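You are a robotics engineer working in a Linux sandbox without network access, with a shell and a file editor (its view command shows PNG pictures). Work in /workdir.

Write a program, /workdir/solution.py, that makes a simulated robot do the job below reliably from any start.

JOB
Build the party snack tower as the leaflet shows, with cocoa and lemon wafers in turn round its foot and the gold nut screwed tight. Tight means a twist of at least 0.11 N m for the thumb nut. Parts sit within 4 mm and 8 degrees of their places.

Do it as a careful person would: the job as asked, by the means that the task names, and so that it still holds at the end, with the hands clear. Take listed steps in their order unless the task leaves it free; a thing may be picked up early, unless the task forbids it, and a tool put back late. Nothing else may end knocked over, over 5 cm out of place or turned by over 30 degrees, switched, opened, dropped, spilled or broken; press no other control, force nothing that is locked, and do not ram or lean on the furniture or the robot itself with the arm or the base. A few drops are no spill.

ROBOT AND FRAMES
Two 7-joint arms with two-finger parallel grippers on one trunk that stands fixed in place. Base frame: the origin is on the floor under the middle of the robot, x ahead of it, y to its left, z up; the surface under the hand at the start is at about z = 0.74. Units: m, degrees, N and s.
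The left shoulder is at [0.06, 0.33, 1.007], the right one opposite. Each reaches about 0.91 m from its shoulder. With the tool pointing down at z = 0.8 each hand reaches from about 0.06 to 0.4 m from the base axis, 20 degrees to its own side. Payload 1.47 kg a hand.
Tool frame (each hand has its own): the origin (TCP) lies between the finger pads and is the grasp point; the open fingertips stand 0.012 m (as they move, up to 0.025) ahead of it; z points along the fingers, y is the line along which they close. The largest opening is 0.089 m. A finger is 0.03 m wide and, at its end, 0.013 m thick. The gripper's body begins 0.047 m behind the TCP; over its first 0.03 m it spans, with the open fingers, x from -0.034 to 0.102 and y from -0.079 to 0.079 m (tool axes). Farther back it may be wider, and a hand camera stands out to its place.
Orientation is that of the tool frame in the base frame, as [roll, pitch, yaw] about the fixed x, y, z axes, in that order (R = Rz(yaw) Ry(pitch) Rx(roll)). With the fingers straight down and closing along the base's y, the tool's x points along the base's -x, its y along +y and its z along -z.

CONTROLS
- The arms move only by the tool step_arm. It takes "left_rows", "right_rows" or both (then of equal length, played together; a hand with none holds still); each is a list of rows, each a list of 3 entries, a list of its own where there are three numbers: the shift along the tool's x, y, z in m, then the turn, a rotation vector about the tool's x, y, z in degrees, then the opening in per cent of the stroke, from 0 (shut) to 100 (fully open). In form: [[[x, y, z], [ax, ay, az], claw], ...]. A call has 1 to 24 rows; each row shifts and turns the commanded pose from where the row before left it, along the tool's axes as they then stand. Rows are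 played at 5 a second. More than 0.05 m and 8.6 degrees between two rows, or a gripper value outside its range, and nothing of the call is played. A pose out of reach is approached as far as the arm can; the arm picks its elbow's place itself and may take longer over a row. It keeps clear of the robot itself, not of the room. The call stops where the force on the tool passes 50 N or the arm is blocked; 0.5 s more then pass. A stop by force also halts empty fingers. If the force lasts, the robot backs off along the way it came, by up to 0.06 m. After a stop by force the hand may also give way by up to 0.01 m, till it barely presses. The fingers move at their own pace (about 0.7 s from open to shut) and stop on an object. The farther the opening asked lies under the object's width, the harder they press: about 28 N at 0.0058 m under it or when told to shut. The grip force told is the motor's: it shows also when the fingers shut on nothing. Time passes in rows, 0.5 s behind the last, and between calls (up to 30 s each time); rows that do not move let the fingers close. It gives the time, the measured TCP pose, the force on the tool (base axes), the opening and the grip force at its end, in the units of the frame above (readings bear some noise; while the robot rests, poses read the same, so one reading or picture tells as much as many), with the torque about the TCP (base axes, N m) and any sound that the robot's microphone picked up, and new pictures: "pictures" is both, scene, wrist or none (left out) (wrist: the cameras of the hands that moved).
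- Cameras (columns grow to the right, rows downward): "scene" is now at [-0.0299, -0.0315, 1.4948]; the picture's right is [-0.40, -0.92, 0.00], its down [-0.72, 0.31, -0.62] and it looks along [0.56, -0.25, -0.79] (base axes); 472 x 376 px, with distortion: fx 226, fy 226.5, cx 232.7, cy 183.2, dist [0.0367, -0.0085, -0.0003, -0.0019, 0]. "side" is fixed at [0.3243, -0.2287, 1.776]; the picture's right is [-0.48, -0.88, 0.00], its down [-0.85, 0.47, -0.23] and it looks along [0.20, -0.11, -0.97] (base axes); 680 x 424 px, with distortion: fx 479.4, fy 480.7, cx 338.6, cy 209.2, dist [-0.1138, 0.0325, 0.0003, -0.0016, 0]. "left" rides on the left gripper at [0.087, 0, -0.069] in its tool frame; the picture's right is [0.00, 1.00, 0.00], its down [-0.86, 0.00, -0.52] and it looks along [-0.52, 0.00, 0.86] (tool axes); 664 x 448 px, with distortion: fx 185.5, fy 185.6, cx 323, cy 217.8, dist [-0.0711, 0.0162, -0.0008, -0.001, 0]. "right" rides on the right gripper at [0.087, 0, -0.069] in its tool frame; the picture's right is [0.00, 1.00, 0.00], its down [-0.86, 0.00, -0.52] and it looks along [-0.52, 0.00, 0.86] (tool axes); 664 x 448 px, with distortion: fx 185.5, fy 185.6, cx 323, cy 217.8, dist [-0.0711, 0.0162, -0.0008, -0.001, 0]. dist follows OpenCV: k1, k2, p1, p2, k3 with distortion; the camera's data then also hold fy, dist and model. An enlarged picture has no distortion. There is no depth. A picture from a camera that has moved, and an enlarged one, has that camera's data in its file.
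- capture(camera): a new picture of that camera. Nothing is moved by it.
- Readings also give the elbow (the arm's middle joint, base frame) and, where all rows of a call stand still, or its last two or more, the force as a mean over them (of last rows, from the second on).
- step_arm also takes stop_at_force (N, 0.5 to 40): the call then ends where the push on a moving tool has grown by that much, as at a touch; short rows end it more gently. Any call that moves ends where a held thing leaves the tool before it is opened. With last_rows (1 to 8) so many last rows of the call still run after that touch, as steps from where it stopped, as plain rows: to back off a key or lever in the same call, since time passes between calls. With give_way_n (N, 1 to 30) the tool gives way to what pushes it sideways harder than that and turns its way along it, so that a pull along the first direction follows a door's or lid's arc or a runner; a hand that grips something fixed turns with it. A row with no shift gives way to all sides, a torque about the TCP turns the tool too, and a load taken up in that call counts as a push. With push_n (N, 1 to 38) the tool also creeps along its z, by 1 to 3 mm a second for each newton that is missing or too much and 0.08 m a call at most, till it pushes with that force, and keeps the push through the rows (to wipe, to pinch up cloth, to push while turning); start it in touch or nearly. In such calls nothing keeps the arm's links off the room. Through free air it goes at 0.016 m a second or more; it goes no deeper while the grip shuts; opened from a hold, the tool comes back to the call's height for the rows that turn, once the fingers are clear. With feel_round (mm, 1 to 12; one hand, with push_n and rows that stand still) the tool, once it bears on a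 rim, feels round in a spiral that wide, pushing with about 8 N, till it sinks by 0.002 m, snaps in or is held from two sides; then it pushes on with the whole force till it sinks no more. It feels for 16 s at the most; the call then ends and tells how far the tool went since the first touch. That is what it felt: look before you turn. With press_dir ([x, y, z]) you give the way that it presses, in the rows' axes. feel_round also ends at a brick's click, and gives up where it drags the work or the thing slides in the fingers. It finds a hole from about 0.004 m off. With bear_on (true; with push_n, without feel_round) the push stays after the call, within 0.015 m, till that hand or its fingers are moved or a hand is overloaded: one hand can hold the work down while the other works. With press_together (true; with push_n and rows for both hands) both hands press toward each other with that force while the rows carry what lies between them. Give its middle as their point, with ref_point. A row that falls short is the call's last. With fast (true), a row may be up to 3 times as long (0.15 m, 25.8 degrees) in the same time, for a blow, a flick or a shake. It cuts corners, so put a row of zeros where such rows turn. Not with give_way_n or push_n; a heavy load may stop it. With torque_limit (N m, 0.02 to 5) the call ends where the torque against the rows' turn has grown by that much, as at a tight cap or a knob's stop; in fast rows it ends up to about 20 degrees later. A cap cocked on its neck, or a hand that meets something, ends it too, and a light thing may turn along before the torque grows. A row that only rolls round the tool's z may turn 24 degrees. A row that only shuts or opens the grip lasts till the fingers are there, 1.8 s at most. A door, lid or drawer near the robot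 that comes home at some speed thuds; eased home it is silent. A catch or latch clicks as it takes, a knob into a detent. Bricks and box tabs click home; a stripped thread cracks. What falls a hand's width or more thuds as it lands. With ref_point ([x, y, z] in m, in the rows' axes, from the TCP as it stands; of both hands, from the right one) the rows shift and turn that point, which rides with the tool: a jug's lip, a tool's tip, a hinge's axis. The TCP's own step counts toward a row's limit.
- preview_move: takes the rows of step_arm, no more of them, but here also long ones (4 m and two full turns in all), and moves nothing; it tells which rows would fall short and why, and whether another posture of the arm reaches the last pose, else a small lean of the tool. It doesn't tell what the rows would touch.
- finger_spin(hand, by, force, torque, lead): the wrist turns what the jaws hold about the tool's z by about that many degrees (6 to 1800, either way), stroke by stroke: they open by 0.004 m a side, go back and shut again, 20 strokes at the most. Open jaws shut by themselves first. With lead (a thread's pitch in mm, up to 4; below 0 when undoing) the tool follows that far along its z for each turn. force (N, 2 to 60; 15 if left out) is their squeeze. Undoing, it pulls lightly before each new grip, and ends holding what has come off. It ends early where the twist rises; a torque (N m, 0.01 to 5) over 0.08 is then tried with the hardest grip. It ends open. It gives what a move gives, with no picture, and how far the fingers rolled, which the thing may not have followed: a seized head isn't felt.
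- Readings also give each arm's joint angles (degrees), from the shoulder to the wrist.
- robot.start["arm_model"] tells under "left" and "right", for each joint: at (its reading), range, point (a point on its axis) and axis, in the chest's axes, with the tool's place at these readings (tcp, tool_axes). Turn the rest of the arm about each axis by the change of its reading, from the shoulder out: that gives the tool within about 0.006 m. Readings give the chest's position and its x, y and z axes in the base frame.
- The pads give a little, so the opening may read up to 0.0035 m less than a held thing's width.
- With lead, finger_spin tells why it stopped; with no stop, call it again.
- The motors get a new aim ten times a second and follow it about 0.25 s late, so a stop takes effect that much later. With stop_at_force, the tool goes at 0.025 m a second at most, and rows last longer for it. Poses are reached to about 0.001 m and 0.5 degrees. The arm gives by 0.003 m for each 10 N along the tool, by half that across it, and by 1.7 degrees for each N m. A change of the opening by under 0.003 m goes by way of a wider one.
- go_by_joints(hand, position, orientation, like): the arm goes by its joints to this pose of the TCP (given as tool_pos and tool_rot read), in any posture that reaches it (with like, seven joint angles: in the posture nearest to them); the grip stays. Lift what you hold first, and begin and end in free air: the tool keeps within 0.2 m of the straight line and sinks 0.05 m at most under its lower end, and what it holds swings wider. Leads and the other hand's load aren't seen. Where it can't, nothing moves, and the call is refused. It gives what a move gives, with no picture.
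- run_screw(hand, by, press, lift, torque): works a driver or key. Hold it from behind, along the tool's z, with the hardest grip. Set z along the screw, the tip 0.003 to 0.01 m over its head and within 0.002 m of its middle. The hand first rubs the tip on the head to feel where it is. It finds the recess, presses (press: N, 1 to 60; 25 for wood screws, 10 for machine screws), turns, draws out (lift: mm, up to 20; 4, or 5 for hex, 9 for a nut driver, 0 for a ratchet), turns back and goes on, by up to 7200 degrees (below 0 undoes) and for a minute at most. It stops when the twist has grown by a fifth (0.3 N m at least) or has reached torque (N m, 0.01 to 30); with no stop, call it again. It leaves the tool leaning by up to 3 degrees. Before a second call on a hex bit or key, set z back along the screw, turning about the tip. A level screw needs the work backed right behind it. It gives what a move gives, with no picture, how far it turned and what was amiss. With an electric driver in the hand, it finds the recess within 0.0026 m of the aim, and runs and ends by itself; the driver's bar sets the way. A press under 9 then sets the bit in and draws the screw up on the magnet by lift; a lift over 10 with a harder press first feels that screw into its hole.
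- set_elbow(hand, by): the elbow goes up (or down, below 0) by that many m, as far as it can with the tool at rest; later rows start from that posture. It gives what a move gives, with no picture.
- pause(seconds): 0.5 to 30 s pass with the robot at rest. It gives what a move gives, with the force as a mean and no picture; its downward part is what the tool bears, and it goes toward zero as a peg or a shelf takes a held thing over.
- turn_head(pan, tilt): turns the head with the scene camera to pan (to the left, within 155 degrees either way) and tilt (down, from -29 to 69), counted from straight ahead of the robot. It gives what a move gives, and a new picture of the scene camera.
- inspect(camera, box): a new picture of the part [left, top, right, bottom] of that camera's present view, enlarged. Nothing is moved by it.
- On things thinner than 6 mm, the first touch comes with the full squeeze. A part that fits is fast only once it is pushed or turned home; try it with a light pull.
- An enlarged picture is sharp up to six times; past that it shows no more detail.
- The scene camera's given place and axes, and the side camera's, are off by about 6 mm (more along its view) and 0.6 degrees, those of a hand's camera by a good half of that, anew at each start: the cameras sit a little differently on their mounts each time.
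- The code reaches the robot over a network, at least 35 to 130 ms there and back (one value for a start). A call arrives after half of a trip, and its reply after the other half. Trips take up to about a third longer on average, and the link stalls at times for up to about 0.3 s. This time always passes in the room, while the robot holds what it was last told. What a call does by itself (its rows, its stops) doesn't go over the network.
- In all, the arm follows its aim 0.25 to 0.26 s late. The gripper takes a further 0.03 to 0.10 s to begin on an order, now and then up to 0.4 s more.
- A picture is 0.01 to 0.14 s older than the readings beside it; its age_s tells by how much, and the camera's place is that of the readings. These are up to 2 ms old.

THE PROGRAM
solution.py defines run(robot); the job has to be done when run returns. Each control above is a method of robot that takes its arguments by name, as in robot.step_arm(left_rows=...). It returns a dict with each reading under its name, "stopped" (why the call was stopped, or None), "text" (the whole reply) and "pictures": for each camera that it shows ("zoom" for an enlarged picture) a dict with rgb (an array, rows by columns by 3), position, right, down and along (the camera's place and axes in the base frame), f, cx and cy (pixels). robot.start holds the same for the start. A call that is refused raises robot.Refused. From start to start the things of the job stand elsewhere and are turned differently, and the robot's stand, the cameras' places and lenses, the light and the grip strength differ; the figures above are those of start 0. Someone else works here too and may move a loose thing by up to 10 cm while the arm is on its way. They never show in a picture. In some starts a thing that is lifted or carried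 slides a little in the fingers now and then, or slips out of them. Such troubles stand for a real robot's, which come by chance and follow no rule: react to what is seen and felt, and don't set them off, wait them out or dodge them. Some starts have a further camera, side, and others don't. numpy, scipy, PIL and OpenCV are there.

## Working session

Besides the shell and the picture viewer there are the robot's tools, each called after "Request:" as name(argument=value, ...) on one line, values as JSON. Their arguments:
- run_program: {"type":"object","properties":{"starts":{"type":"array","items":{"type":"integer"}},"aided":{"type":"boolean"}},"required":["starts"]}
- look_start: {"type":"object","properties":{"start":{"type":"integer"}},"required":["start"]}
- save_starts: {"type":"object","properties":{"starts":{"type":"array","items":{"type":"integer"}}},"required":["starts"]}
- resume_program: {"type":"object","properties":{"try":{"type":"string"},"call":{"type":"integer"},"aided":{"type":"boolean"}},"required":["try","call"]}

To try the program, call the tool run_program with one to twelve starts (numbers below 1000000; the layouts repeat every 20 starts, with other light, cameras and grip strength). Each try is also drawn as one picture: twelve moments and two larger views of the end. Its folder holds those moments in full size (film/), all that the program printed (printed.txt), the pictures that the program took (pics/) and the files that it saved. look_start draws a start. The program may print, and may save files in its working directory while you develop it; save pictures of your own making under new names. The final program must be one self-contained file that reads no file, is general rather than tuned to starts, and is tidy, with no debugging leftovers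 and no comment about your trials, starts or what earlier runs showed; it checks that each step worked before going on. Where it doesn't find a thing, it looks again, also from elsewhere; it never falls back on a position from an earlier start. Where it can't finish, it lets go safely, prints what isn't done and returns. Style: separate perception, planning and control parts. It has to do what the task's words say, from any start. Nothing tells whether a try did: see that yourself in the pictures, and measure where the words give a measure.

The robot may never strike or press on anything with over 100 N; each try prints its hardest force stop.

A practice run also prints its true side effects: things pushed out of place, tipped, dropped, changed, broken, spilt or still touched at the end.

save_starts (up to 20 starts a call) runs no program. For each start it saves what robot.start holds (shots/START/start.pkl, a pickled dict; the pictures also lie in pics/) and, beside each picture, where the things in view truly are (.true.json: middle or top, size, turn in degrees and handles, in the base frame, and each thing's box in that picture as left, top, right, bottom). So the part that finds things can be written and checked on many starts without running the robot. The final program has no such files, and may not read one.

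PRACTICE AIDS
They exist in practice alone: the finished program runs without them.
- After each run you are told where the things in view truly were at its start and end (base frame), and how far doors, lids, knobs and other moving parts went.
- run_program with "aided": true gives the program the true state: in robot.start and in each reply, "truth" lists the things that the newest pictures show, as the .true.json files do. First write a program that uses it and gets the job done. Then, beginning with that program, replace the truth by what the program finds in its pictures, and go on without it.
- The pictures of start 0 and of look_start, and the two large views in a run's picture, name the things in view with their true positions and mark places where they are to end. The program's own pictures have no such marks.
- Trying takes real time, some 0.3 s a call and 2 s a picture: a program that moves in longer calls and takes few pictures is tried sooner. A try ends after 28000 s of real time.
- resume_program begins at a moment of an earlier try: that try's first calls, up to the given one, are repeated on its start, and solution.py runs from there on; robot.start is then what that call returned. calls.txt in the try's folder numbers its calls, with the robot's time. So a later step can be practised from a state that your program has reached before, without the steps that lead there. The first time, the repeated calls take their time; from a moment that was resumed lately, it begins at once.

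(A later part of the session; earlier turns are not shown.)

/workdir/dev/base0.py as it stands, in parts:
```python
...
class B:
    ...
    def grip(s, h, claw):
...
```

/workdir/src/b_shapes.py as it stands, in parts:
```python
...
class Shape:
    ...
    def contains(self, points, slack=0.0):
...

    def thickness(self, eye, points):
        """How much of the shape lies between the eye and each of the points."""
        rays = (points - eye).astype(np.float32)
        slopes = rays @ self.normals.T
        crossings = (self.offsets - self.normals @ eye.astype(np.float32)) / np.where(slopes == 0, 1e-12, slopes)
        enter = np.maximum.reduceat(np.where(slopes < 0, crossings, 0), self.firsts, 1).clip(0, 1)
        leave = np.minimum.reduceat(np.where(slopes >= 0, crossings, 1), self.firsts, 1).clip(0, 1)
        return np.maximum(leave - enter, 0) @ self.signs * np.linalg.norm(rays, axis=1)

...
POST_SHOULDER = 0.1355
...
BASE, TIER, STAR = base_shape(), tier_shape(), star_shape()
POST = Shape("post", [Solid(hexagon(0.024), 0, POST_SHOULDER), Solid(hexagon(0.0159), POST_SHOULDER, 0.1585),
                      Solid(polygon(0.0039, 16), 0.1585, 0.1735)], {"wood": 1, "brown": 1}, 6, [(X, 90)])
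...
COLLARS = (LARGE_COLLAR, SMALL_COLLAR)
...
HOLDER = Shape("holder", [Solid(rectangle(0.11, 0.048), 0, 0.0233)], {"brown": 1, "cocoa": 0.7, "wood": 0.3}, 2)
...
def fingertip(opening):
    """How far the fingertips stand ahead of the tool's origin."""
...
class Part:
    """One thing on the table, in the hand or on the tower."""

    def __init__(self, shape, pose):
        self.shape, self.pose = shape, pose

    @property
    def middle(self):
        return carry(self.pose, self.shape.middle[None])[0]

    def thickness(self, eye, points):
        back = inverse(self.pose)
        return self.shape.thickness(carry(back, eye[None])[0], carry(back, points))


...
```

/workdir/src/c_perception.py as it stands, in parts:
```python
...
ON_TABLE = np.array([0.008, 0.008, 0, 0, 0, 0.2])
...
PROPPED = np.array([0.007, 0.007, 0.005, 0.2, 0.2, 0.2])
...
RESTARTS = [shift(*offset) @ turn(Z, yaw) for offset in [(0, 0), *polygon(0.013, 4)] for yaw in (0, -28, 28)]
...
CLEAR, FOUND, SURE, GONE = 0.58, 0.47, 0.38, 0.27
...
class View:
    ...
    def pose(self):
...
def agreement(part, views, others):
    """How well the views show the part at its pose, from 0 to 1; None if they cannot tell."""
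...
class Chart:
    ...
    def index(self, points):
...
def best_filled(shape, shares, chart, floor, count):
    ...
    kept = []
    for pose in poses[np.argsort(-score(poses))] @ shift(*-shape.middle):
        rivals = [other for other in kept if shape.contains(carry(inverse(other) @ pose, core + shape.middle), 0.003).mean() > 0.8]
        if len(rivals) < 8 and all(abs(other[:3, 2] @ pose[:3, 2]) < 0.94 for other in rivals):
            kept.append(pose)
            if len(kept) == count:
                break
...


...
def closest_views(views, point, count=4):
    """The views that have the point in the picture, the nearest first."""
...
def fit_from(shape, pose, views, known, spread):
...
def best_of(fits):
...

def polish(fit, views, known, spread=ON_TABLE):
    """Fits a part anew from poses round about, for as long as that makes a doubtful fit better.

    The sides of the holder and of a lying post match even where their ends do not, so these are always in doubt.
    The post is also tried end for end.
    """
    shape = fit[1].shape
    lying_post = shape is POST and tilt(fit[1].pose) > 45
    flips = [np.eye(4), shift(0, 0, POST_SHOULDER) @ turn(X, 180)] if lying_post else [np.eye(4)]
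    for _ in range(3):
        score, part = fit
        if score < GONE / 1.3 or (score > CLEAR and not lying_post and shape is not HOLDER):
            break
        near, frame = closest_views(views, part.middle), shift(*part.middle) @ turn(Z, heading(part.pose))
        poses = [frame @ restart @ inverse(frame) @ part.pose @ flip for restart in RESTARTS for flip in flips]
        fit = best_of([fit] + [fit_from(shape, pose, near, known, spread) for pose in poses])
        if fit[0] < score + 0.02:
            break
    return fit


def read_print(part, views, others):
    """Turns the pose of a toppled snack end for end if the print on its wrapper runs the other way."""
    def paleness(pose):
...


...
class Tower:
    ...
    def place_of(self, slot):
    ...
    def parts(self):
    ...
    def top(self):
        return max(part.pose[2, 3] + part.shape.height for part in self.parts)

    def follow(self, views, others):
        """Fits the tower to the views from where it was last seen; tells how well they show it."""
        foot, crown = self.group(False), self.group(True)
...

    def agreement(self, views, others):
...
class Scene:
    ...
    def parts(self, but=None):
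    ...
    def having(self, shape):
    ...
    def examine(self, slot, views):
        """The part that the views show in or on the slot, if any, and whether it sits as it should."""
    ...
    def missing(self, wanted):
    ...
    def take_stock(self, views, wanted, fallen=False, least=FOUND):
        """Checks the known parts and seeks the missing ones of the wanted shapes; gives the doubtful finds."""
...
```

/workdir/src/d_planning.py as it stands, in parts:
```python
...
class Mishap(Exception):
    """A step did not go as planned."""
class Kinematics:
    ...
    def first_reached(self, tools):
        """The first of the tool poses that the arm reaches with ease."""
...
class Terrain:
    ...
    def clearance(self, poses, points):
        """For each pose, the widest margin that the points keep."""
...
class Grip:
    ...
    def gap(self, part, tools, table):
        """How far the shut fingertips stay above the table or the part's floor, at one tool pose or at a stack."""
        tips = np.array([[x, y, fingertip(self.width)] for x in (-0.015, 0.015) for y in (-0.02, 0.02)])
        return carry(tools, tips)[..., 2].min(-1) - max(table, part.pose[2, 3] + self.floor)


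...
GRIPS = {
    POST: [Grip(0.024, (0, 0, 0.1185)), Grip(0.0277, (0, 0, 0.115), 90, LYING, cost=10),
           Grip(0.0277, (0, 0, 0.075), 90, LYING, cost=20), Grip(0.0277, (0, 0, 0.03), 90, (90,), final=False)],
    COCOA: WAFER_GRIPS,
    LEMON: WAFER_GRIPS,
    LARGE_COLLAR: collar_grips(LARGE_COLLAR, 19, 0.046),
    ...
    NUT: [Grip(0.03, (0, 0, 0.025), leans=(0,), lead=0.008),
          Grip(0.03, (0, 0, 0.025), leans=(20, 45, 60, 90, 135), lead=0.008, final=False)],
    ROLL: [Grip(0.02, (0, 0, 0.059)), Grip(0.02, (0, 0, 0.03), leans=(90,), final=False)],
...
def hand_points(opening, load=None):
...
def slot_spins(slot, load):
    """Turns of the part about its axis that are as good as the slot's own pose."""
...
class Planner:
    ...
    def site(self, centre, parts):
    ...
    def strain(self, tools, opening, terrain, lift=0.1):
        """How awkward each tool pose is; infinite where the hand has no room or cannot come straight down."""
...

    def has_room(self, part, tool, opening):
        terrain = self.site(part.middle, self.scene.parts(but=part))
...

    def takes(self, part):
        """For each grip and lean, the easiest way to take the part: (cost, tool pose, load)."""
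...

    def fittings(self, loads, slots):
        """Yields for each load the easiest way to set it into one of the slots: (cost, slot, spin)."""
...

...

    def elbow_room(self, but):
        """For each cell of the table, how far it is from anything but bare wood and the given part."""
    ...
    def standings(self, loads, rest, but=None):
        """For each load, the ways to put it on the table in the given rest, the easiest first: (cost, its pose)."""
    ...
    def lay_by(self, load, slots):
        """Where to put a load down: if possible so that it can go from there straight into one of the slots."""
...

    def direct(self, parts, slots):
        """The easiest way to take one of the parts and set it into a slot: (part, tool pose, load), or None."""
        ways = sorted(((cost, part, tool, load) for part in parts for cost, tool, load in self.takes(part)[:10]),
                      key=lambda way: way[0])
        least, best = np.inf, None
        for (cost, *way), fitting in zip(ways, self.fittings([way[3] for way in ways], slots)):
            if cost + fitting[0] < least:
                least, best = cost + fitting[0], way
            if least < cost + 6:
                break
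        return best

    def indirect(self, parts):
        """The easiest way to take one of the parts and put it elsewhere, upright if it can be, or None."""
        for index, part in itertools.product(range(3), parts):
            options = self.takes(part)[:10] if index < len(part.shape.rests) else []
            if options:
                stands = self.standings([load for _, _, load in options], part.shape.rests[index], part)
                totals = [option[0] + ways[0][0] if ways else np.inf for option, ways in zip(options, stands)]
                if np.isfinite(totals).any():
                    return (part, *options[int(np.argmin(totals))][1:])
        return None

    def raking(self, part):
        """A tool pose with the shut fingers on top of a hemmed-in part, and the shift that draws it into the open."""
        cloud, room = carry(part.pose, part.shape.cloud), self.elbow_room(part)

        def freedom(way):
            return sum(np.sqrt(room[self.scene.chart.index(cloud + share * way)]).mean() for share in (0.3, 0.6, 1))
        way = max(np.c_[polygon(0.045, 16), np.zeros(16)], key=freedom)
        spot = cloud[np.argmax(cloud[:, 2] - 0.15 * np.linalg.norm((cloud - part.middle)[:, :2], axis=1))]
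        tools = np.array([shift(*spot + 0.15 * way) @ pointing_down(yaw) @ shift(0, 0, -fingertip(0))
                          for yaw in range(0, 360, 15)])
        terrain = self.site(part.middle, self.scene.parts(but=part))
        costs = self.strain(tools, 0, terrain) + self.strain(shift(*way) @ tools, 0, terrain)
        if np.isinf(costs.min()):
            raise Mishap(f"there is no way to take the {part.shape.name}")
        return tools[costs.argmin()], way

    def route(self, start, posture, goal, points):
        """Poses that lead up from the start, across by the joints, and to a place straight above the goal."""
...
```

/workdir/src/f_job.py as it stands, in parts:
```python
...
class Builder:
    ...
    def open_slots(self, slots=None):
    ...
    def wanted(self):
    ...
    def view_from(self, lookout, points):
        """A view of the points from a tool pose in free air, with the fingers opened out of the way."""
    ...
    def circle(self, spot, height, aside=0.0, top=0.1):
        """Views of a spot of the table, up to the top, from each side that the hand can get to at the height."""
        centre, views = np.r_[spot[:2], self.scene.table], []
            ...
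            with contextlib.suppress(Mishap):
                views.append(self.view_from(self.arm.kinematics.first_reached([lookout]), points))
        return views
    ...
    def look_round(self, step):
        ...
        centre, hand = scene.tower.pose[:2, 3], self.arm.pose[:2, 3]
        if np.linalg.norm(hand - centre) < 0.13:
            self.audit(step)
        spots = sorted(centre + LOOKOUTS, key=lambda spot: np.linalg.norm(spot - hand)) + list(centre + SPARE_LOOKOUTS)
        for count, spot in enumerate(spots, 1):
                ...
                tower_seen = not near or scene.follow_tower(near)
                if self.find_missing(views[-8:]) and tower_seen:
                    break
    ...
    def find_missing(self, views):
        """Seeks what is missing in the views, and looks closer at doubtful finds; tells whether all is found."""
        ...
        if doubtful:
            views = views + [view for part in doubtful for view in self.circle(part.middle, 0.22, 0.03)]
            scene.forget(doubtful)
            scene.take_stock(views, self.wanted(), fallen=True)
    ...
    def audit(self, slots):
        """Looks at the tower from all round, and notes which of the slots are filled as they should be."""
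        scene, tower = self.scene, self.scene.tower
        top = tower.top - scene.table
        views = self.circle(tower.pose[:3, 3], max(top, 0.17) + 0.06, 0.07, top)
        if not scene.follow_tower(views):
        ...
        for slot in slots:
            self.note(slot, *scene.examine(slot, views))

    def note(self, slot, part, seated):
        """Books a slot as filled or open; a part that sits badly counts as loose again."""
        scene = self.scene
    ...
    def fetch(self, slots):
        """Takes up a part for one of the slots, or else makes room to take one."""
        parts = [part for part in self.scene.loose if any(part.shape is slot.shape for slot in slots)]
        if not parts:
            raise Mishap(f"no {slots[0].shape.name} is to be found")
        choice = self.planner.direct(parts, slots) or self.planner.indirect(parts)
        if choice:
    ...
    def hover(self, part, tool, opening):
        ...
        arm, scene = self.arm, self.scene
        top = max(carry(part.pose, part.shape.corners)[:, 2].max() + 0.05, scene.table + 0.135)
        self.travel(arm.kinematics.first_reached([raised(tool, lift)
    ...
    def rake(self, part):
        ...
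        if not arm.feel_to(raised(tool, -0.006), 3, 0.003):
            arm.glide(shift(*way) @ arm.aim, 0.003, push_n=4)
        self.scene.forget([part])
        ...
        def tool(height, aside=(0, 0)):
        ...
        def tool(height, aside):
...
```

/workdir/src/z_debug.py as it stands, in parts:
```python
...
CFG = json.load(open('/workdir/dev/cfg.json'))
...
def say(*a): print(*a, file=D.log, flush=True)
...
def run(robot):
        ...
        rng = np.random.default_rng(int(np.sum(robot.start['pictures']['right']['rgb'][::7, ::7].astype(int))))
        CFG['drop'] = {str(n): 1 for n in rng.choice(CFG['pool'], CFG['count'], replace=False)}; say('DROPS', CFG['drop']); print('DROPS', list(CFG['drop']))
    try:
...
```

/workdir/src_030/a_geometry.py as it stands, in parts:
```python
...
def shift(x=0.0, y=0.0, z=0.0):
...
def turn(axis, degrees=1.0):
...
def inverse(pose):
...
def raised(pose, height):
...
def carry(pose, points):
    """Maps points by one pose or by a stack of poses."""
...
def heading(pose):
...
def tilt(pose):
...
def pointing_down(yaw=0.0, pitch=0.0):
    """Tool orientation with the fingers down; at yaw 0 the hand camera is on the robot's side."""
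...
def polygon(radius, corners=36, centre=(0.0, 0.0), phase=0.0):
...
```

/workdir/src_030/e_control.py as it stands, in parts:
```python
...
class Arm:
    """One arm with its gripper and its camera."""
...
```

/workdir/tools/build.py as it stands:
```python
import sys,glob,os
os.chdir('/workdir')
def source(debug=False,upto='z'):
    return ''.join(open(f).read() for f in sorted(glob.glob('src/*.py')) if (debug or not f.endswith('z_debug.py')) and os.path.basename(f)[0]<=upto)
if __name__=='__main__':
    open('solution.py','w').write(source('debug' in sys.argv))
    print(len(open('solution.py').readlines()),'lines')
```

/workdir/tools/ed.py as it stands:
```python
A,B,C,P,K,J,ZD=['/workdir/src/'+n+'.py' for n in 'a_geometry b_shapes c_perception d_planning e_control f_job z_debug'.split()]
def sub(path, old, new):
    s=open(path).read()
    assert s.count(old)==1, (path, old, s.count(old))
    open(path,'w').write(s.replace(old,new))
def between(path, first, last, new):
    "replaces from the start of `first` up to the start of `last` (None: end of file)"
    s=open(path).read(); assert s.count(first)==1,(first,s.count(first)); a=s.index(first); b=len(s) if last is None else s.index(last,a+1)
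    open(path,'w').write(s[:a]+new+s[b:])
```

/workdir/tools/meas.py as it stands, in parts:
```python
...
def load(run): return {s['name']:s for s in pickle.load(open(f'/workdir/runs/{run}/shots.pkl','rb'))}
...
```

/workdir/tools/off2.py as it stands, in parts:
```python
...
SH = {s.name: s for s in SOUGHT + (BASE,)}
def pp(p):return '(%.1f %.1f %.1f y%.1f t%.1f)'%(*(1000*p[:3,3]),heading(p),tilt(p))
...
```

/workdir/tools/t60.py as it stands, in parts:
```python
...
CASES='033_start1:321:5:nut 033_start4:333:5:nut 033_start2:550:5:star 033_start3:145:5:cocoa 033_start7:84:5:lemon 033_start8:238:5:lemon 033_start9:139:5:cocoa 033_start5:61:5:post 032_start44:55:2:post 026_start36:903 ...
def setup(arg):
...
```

View /workdir/view/a.png

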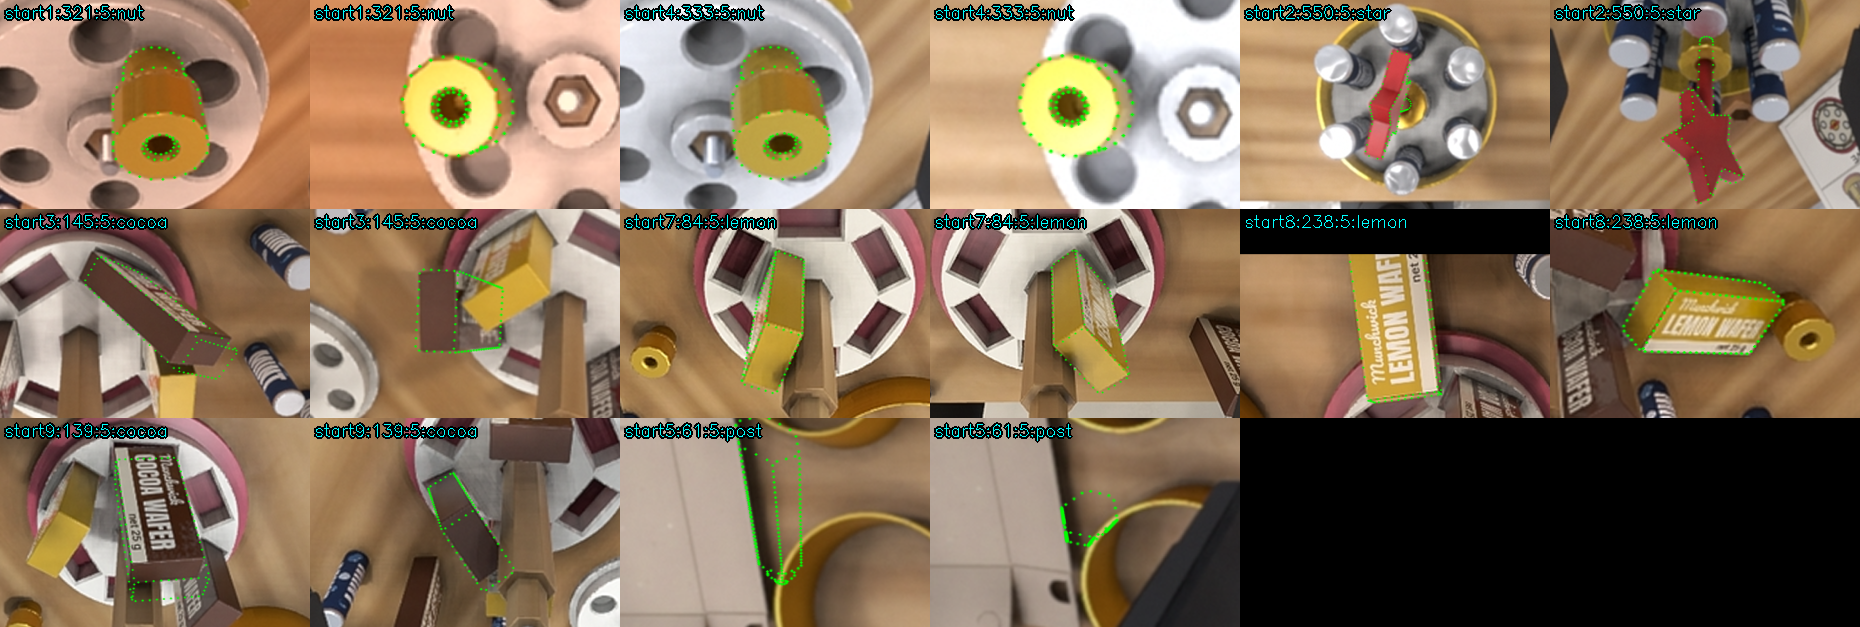

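View /workdir/view/b.png

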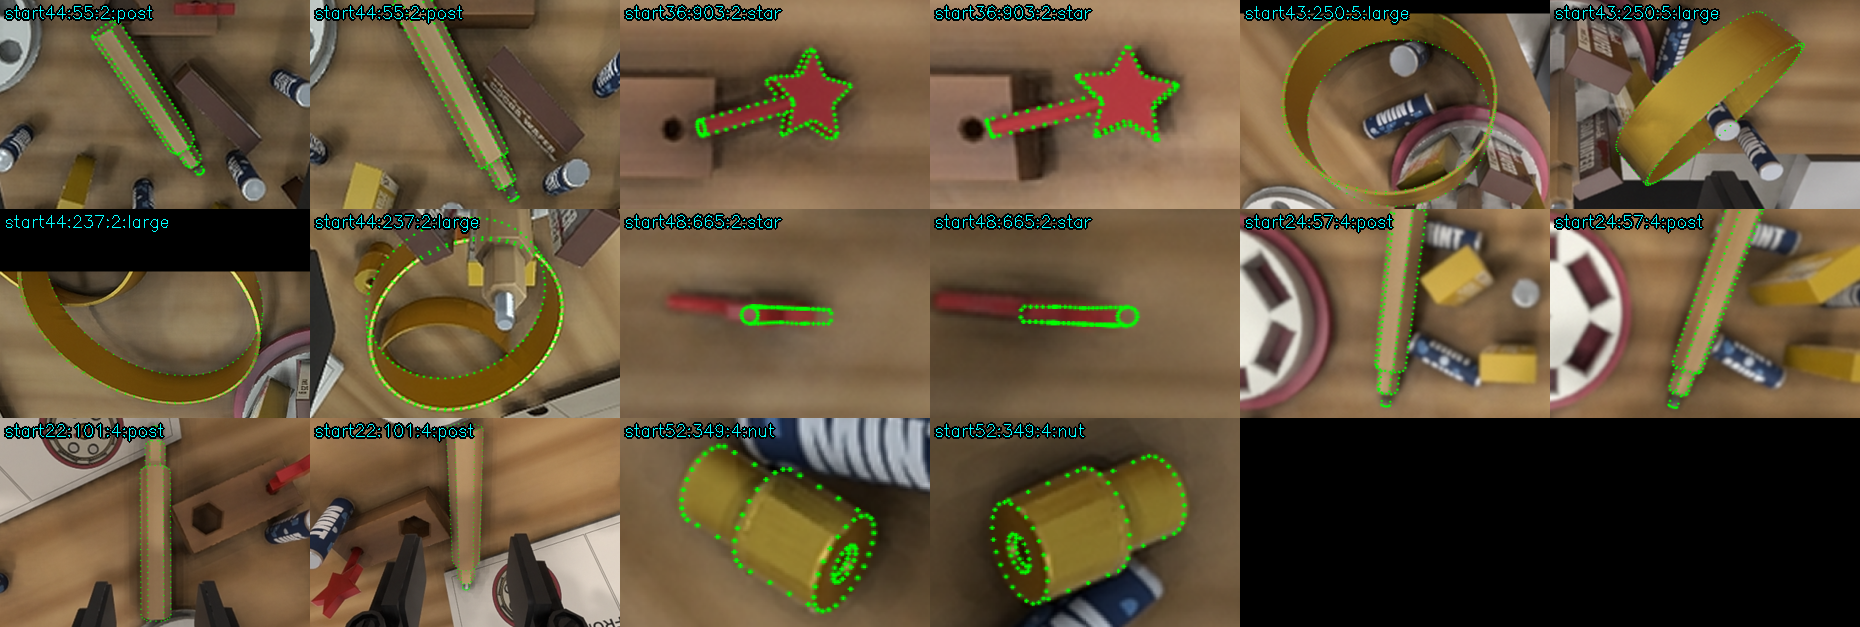

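```bash
cd /workdir; cat > /tmp/e.py <<'EOF'
from ed import *
between(C, 'def polish(', 'def read_print(', '''def polish(fit, views, known, spread=ON_TABLE):
    """Fits a part anew from poses round about, for as long as that makes a doubtful fit better.

    The sides of the holder, of a lying post and of a propped part match even where their ends do not, so these are
    always in doubt. The post is also tried end for end.
    """
    shape, propped = fit[1].shape, spread is PROPPED
    lying_post = shape is POST and tilt(fit[1].pose) > 45
    flips = [np.eye(4), shift(0, 0, POST_SHOULDER) @ turn(X, 180)] if lying_post else [np.eye(4)]
    for _ in range(3):
        score, part = fit
        if score < GONE / 1.3 or (score > CLEAR and not (propped or lying_post or shape is HOLDER)):
            break
        near, frame = closest_views(views, part.middle), shift(*part.middle) @ turn(Z, heading(part.pose))
        poses = [frame @ restart @ inverse(frame) @ part.pose @ flip for restart in RESTARTS for flip in flips]
        poses += [part.pose @ shift(0, 0, slide) for slide in (-0.018, -0.009, 0.009, 0.018) if propped]
        fit = best_of([fit] + [fit_from(shape, pose, near, known, spread) for pose in poses])
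        if fit[0] < score + 0.02:
            break
    return fit


''')
sub(C, '''        rivals = [other for other in kept if shape.contains(carry(inverse(other) @ pose, core + shape.middle), 0.003).mean() > 0.8]
''', '''        rivals = [other for other in kept
                  if shape.contains(carry(inverse(other) @ pose, shape.core), 0.003).mean() > 0.8]
''')
sub(B, '''    def thickness(self, eye, points):
        back = inverse(self.pose)''', '''    @property
    def span(self):
        """The heights of its lowest and its highest point."""
        heights = carry(self.pose, self.shape.corners)[:, 2]
        return heights.min(), heights.max()

    def thickness(self, eye, points):
        back = inverse(self.pose)''')
sub(P, '''        """How far the shut fingertips stay above the table or the part's floor, at one tool pose or at a stack."""''',
 '''        """How far the shut fingertips stay above what the part lies on or its floor, at one tool pose or a stack."""''')
sub(P, 'max(table, part.pose[2, 3] + self.floor)', 'max(table, part.span[0], part.pose[2, 3] + self.floor)')
sub(P, '''    def has_room(self''', '''    def clear_above(self, tool, opening):
        """The tool pose, raised as far as the hand needs to keep well clear of everything."""
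        tools = np.array([raised(tool, lift) for lift in np.arange(0, 0.2, 0.015)])
        clear = self.site(tool[:3, 3], self.scene.parts()).clearance(tools, hand_points(opening)) > 0.015
        if not clear.any():
            raise Mishap("a place has no room for the hand")
        return self.kinematics.first_reached(tools[clear])

    def has_room(self''')
sub(J, 'self.view_from(self.arm.kinematics.first_reached([lookout]), points)', 'self.view_from(self.planner.clear_above(lookout, Arm.STROKE), points)')
sub(J, '''from each side that the hand can get to at the height."""''', '''from each side that the hand can get to; at least that high."""''')
sub(J, '''        if np.linalg.norm(hand - centre) < 0.13:
            self.audit(step)
''', '''        close = self.audit(step) if np.linalg.norm(hand - centre) < 0.13 else []
''')
sub(J, 'self.find_missing(views[-8:])', 'self.find_missing(close + views[-8:])')
sub(J, '''            views = views + [view for part in doubtful for view in self.circle(part.middle, 0.22, 0.03)]
''', '''            for part in doubtful:
                top = max(0.1, part.span[1] - scene.table)
                views = views + self.circle(part.middle, max(0.22, top + 0.06), 0.03, top)
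''')
sub(J, '''        """Looks at the tower from all round, and notes which of the slots are filled as they should be."""
        scene, tower = self.scene, self.scene.tower
        top = tower.top - scene.table
''', '''        """Looks at the tower from all round, notes which of the slots are rightly filled, and gives the views."""
        scene, tower = self.scene, self.scene.tower
        top = max(tower.top, *(tower.place_of(slot)[2, 3] + slot.shape.height for slot in slots)) - scene.table
''')
sub(J, '''            self.note(slot, *scene.examine(slot, views))

''', '''            self.note(slot, *scene.examine(slot, views))
        return views

''')
sub(J, 'top = max(carry(part.pose, part.shape.corners)[:, 2].max() + 0.05, scene.table + 0.135)', 'top = max(part.span[1] + 0.05, scene.table + 0.135)')
sub(C, 'return max(part.pose[2, 3] + part.shape.height for part in self.parts)', 'return max(part.span[1] for part in self.parts)')
EOF
cd tools; PYTHONPATH=. python3 /tmp/e.py
cat > t62.py <<'EOF'
from t60 import *
# t62.py cases: seek, cache the scene; then plan
for arg in [CASES[int(a)] if a.isdigit() else a for a in sys.argv[1:]]:
    b,shape,vs=setup(arg); s=b.scene; t=time.process_time(); f='/tmp/scene_%s.pkl'%arg
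    if os.path.exists(f): s.loose=[Part(SH[n],p) for n,p in pickle.load(open(f,'rb'))]
    else:
        s.take_stock(vs,b.wanted(),True,SURE); pickle.dump([(p.shape.name,p.pose) for p in s.loose],open(f,'wb'))
    slots=[x for x in b.open_slots() if x.shape is shape]; part=s.having(shape)[-1]
    print(arg,pp(part.pose),'%d'%(100*(agreement(part,closest_views(vs,part.middle),s.parts()) or 0)),'missing',[x.name for x in s.missing(b.wanted())])
    t=time.process_time(); opts=b.planner.takes(part)
    print('   takes',[(int(c),GRIPS[shape].index(l.grip),int(180-tilt(tl))) for c,tl,l in opts][:14])
    d=b.planner.direct([part],slots); print('   direct',d and (GRIPS[shape].index(d[2].grip),pp(d[1])))
    if not d:
        d=b.planner.indirect([part]); print('   indirect',d and (GRIPS[shape].index(d[2].grip),pp(d[1])))
        if d: print('   lay',pp(b.planner.lay_by(d[2],slots)))
    if not d:
        try: print('   rake',[pp(b.planner.raking(part)[0])])
        except Mishap as m: print('   ',m)
    print('   %.0fs'%(time.process_time()-t),flush=True)
EOF
export OMP_NUM_THREADS=1; (python3 t62.py 0 1 2 3 4 > /tmp/a.txt 2>&1 &) ; python3 t62.py 5 6 033_start10:298:8:nut 10 11 9 ; sleep 5; cat /tmp/a.txt
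```

```text
033_start8:238:5:lemon (417.7 -164.4 789.2 y98.4 t115.9) 76 missing []
   takes [(8, 3, 26), (12, 3, 26), (18, 1, 26), (23, 0, 26), (29, 0, 26), (34, 1, 26)]
   direct None
   indirect (3, '(463.8 -157.9 782.2 y7.2 t154.0)')
   lay (377.0 -714.4 748.9 y0.0 t90.0)
   1s
033_start9:139:5:cocoa (326.1 -177.7 769.8 y148.9 t23.1) 71 missing []
   takes [(11, 0, 11), (11, 1, 11)]
   direct (1, '(325.2 -153.8 860.0 y-119.9 t168.3)')
   0s
033_start10:298:8:nut (432.7 -267.9 773.9 y-1.0 t180.0) 64 missing []
   takes []
   direct None
   indirect None
    there is no way to take the nut
   0s
028_start43:250:5:large (373.6 -312.7 794.0 y149.1 t44.2) 75 missing []
   takes [(3, 3, 9), (3, 1, 9), (5, 0, 25), (5, 2, 25), (7, 1, 44), (7, 3, 44), (11, 2, 62), (12, 1, 12), (13, 0, 61)]
   direct (0, '(424.6 -371.6 833.1 y60.0 t154.7)')
   0s
028_start44:237:2:large (503.8 -71.0 765.5 y78.8 t21.0) 82 missing []
   takes [(2, 2, 7), (2, 0, 7), (3, 0, 2), (4, 1, 20), (4, 3, 20), (5, 1, 14), (5, 2, 26), (5, 3, 21), (5, 1, 21), (7, 3, 43)]
   direct (2, '(510.3 -1.4 817.6 y-11.3 t173.0)')
   0s
026_start36:903:2:star (540.4 -462.6 769.0 y-161.9 t108.4) 75 missing []
   takes []
   direct None
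   indirect None
   rake ['(547.5 -466.2 796.9 y-165.0 t180.0)']
   0s
033_start1:321:5:nut (370.3 -171.4 904.7 y19.3 t0.3) 67 missing []
   takes [(5, 0, 0), (5, 1, 20), (5, 1, 20), (10, 1, 44), (10, 1, 44), (12, 1, 59), (12, 1, 59)]
   direct (0, '(370.2 -171.4 946.5 y124.3 t179.7)')
   0s
033_start4:333:5:nut (396.9 -157.9 904.1 y155.5 t0.8) 69 missing []
   takes [(5, 0, 0), (5, 1, 20), (5, 1, 20), (10, 1, 44), (10, 1, 44), (12, 1, 59), (12, 1, 59)]
   direct (0, '(396.4 -157.5 945.9 y-99.5 t179.2)')
   0s
033_start2:550:5:star (445.5 -144.6 928.9 y162.3 t0.4) 65 missing []
   takes [(2, 0, 0), (3, 0, 14), (3, 0, 14), (7, 0, 29), (7, 0, 29), (8, 0, 44), (8, 0, 44), (10, 0, 59), (10, 0, 59)]
   direct None
   indirect (0, '(448.9 -146.2 1008.3 y-17.6 t165.1)')
   lay (386.1 -732.7 742.1 y30.0 t74.8)
   4s
033_start3:145:5:cocoa (417.2 -226.1 763.5 y-117.6 t32.6) 77 missing []
   takes []
   direct None
   indirect None
   rake ['(408.4 -257.1 875.9 y-90.0 t180.0)']
   0s
033_start7:84:5:lemon (405.1 -216.8 773.4 y-141.4 t0.3) 75 missing []
   takes [(7, 0, 14), (7, 1, 14), (9, 0, 29), (9, 1, 29), (10, 0, 59), (10, 1, 59), (10, 0, 44), (10, 1, 44), (14, 0, 44), (14, 1, 44), (15, 0, 14), (15, 1, 14), (16, 1, 59), (16, 0, 59)]
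   direct (1, '(411.8 -226.1 866.9 y-51.3 t165.1)')
   0s
```

```bash
cd /workdir; cat > /tmp/e.py <<'EOF'
from ed import *
sub(P, 'leans=(20, 45, 60, 90, 135), lead', 'leans=(20, 45, 60, 90, 120, 135, 155, 180), lead')
between(P, '    def fittings(self', '    def elbow_room(', '''    def fittings(self, loads, slots, but=None):
        """Yields for each load the easiest way to set it into one of the slots: (cost, slot, spin)."""
        tower = self.scene.tower
        collar = any(slot.shape in COLLARS for slot in slots)
        parts = [part for part in (self.scene.loose if collar else self.scene.parts()) if part is not but]
        terrain = self.site(tower.pose[:3, 3], parts)
        for load in loads:
            ways = [(slot, spin) for slot in slots if slot.shape is load.shape for spin in slot_spins(slot, load)]
            if not (ways and load.grip.final):
                yield np.inf, None, None
                continue
            tools = np.array([raised(tower.place_of(slot), load.grip.short) @ spin @ inverse(load.pose)
                              for slot, spin in ways])
            costs = self.strain(tools, load.grip.loose, terrain, ways[0][0].over + 0.04)
            yield costs.min(), *ways[costs.argmin()]

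    def fitting(self, load, slots):
        return next(self.fittings([load], slots))

''')
between(P, '    def direct(self', '    def route(', '''    def direct(self, parts, slots):
        """The easiest way to take one of the parts and set it into a slot: (part, tool pose, load), or None."""
        least, best = np.inf, None
        for part in parts:
            ways = [way for way in self.takes(part) if way[2].grip.final and way[0] < least - 6][:12]
            for (cost, *way), fitting in zip(ways, self.fittings([way[2] for way in ways], slots, part)):
                if cost + fitting[0] < least:
                    least, best = cost + fitting[0], (part, *way)
                if least < cost + 6:
                    break
        return best

    def indirect(self, parts):
        """The easiest way to take one of the parts and put it elsewhere, upright if it can be, or None."""
        for index, part in itertools.product(range(3), parts):
            options = self.takes(part)[:20] if index < len(part.shape.rests) else []
            if options:
                stands = self.standings([load for _, _, load in options], part.shape.rests[index], part)
                totals = [option[0] + ways[0][0] if ways else np.inf for option, ways in zip(options, stands)]
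                if np.isfinite(totals).any():
                    return (part, *options[int(np.argmin(totals))][1:])
        return None

    def raking(self, part):
        """A tool pose with the shut fingers on top of a hemmed-in part, and the shift that draws it into the open."""
        cloud, room = carry(part.pose, part.shape.cloud), self.elbow_room(part)

        def freedom(way):
            return sum(np.sqrt(room[self.scene.chart.index(cloud + share * way)]).mean() for share in (0.3, 0.6, 1))
        spot = cloud[np.argmax(cloud[:, 2] - 0.15 * np.linalg.norm((cloud - part.middle)[:, :2], axis=1))]
        hands = np.array([pointing_down(yaw, lean) @ shift(0.012 * np.sign(lean), 0, -fingertip(0))
                          for yaw in range(0, 360, 15) for lean in (0, -20, 20, -40, 40)])
        terrain = self.site(part.middle, self.scene.parts(but=part))
        for way in sorted(np.c_[polygon(0.045, 16), np.zeros(16)], key=freedom, reverse=True)[:5]:
            tools = shift(*spot + 0.15 * way) @ hands
            costs = self.strain(tools, 0, terrain) + self.strain(shift(*way) @ tools, 0, terrain)
            if np.isfinite(costs.min()):
                return tools[costs.argmin()], way
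        raise Mishap(f"there is no way to take the {part.shape.name}")

''')
sub(J, "0.003, push_n=4)", "0.003, push_n=4, press_dir=(-tool[2, :3]).tolist())")
sub(J, '''        """Takes up a part for one of the slots, or else makes room to take one."""
''', '''        """Takes up a part for one of the slots, first any that lies on the tower, or else makes room to take one."""
''')
sub(J, '''        choice = self.planner.direct(parts''', '''        parts = [part for part in parts if self.scene.tower.bears(part)] or parts
        choice = self.planner.direct(parts''')
sub(C, '''    def follow(self, views, others):
        """Fits the tower''', '''    def bears(self, part):
        """Whether some of a loose part lies over the base's deck."""
        return BASE.contains(carry(inverse(self.pose) @ part.pose, part.shape.cloud) * [1, 1, 0] + 0.03 * Z).any()

    def follow(self, views, others):
        """Fits the tower''')
EOF
cd tools; PYTHONPATH=. python3 /tmp/e.py
export OMP_NUM_THREADS=1; (python3 t62.py 0 1 2 3 4 > /tmp/a.txt 2>&1 &) ; python3 t62.py 5 6 033_start10:298:8:nut 10 11 9 ; sleep 2; cat /tmp/a.txt; time python3 t54.py 028_start43 029_start48
```

```text
033_start8:238:5:lemon (417.7 -164.4 789.2 y98.4 t115.9) 76 missing []
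   takes [(8, 3, 26), (12, 3, 26), (18, 1, 26), (23, 0, 26), (29, 0, 26), (34, 1, 26)]
   direct None
   indirect (3, '(463.8 -157.9 782.2 y7.2 t154.0)')
   lay (377.0 -714.4 748.9 y0.0 t90.0)
   2s
033_start9:139:5:cocoa (326.1 -177.7 769.8 y148.9 t23.1) 71 missing []
   takes [(11, 0, 11), (11, 1, 11)]
   direct (1, '(325.2 -153.8 860.0 y-119.9 t168.3)')
   0s
033_start10:298:8:nut (432.7 -267.9 773.9 y-1.0 t180.0) 64 missing []
   takes [(13, 1, 24), (13, 1, 0), (13, 1, 0)]
   direct None
   indirect (1, '(432.7 -267.9 765.7 y-106.0 t180.0)')
   lay (395.0 -700.0 773.9 y0.0 t180.0)
   4s
028_start43:250:5:large (373.6 -312.7 794.0 y149.1 t44.2) 75 missing []
   takes [(3, 3, 9), (3, 1, 9), (5, 0, 25), (5, 2, 25), (7, 1, 44), (7, 3, 44), (11, 2, 62), (12, 1, 12), (13, 0, 61)]
   direct (0, '(424.6 -371.6 833.1 y60.0 t154.7)')
   0s
028_start44:237:2:large (503.8 -71.0 765.5 y78.8 t21.0) 82 missing []
   takes [(2, 2, 7), (2, 0, 7), (3, 0, 2), (4, 1, 20), (4, 3, 20), (5, 1, 14), (5, 2, 26), (5, 3, 21), (5, 1, 21), (7, 3, 43)]
   direct (2, '(510.3 -1.4 817.6 y-11.3 t173.0)')
   0s
026_start36:903:2:star (540.4 -462.6 769.0 y-161.9 t108.4) 75 missing []
   takes []
   direct None
   indirect None
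   rake ['(547.5 -466.2 796.9 y-165.0 t180.0)']
   0s
033_start1:321:5:nut (370.3 -171.4 904.7 y19.3 t0.3) 67 missing []
   takes [(5, 0, 0), (5, 1, 20), (5, 1, 20), (10, 1, 44), (10, 1, 44), (12, 1, 59), (12, 1, 59)]
   direct (0, '(370.2 -171.4 946.5 y124.3 t179.7)')
   1s
033_start4:333:5:nut (396.9 -157.9 904.1 y155.5 t0.8) 69 missing []
   takes [(5, 0, 0), (5, 1, 20), (5, 1, 20), (10, 1, 44), (10, 1, 44), (12, 1, 59), (12, 1, 59)]
   direct (0, '(396.4 -157.5 945.9 y-99.5 t179.2)')
   0s
033_start2:550:5:star (445.5 -144.6 928.9 y162.3 t0.4) 65 missing []
   takes [(2, 0, 0), (3, 0, 14), (3, 0, 14), (7, 0, 29), (7, 0, 29), (8, 0, 44), (8, 0, 44), (10, 0, 59), (10, 0, 59)]
   direct (0, '(445.2 -145.0 1008.8 y-17.7 t179.6)')
   0s
033_start3:145:5:cocoa (417.2 -226.1 763.5 y-117.6 t32.6) 77 missing []
   takes []
   direct None
   indirect None
   rake ['(408.4 -257.1 875.9 y-90.0 t180.0)']
   0s
033_start7:84:5:lemon (405.1 -216.8 773.4 y-141.4 t0.3) 75 missing []
   takes [(7, 0, 14), (7, 1, 14), (9, 0, 29), (9, 1, 29), (10, 0, 59), (10, 1, 59), (10, 0, 44), (10, 1, 44), (14, 0, 44), (14, 1, 44), (15, 0, 14), (15, 1, 14), (16, 1, 59), (16, 0, 59)]
   direct (1, '(411.8 -226.1 866.9 y-51.3 t165.1)')
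   0s
028_start43 pos:0 lem:15 lem:15 lem:0 lem:0 lem:0 lem:0 lar:18 lar:25 upp:0 nut:0 min:0 min:0 min:0 min:0 min:0 min:29 min:33 sma:0 sta:0
029_start48 pos:0 lem:15 lem:15 lem:15 lem:15 lem:0 lem:0 lem:0 lem:30 lar:18 upp:0 nut:0 min:0 min:0 min:0 min:0 min:0 min:0 min:0 sma:0 sma:0 sta:0
real	0m22.416s
user	0m21.750s
sys	0m0.380s
```

```bash
cd /workdir; cat > /tmp/e.py <<'EOF'
from ed import *
sub(ZD, "replace=False)}; say(", "replace=False)}; CFG['drop'].update(CFG.get('always', {})); say(")
EOF
cd tools; PYTHONPATH=. python3 /tmp/e.py; cd ..; echo '{"tower":1,"quick":1,"pool":["cocoa wafer","lemon wafer","large collar","upper tier","nut","small collar","star"],"count":2,"always":{"mint roll":2}}' > dev/cfg.json; python3 tools/build.py; awk 'length>120' solution.py; python3 -m pyflakes solution.py 2>&1 | head; python3 tools/build.py debug
```

```text
2023 lines
python3.13: No module named pyflakes
2195 lines
```

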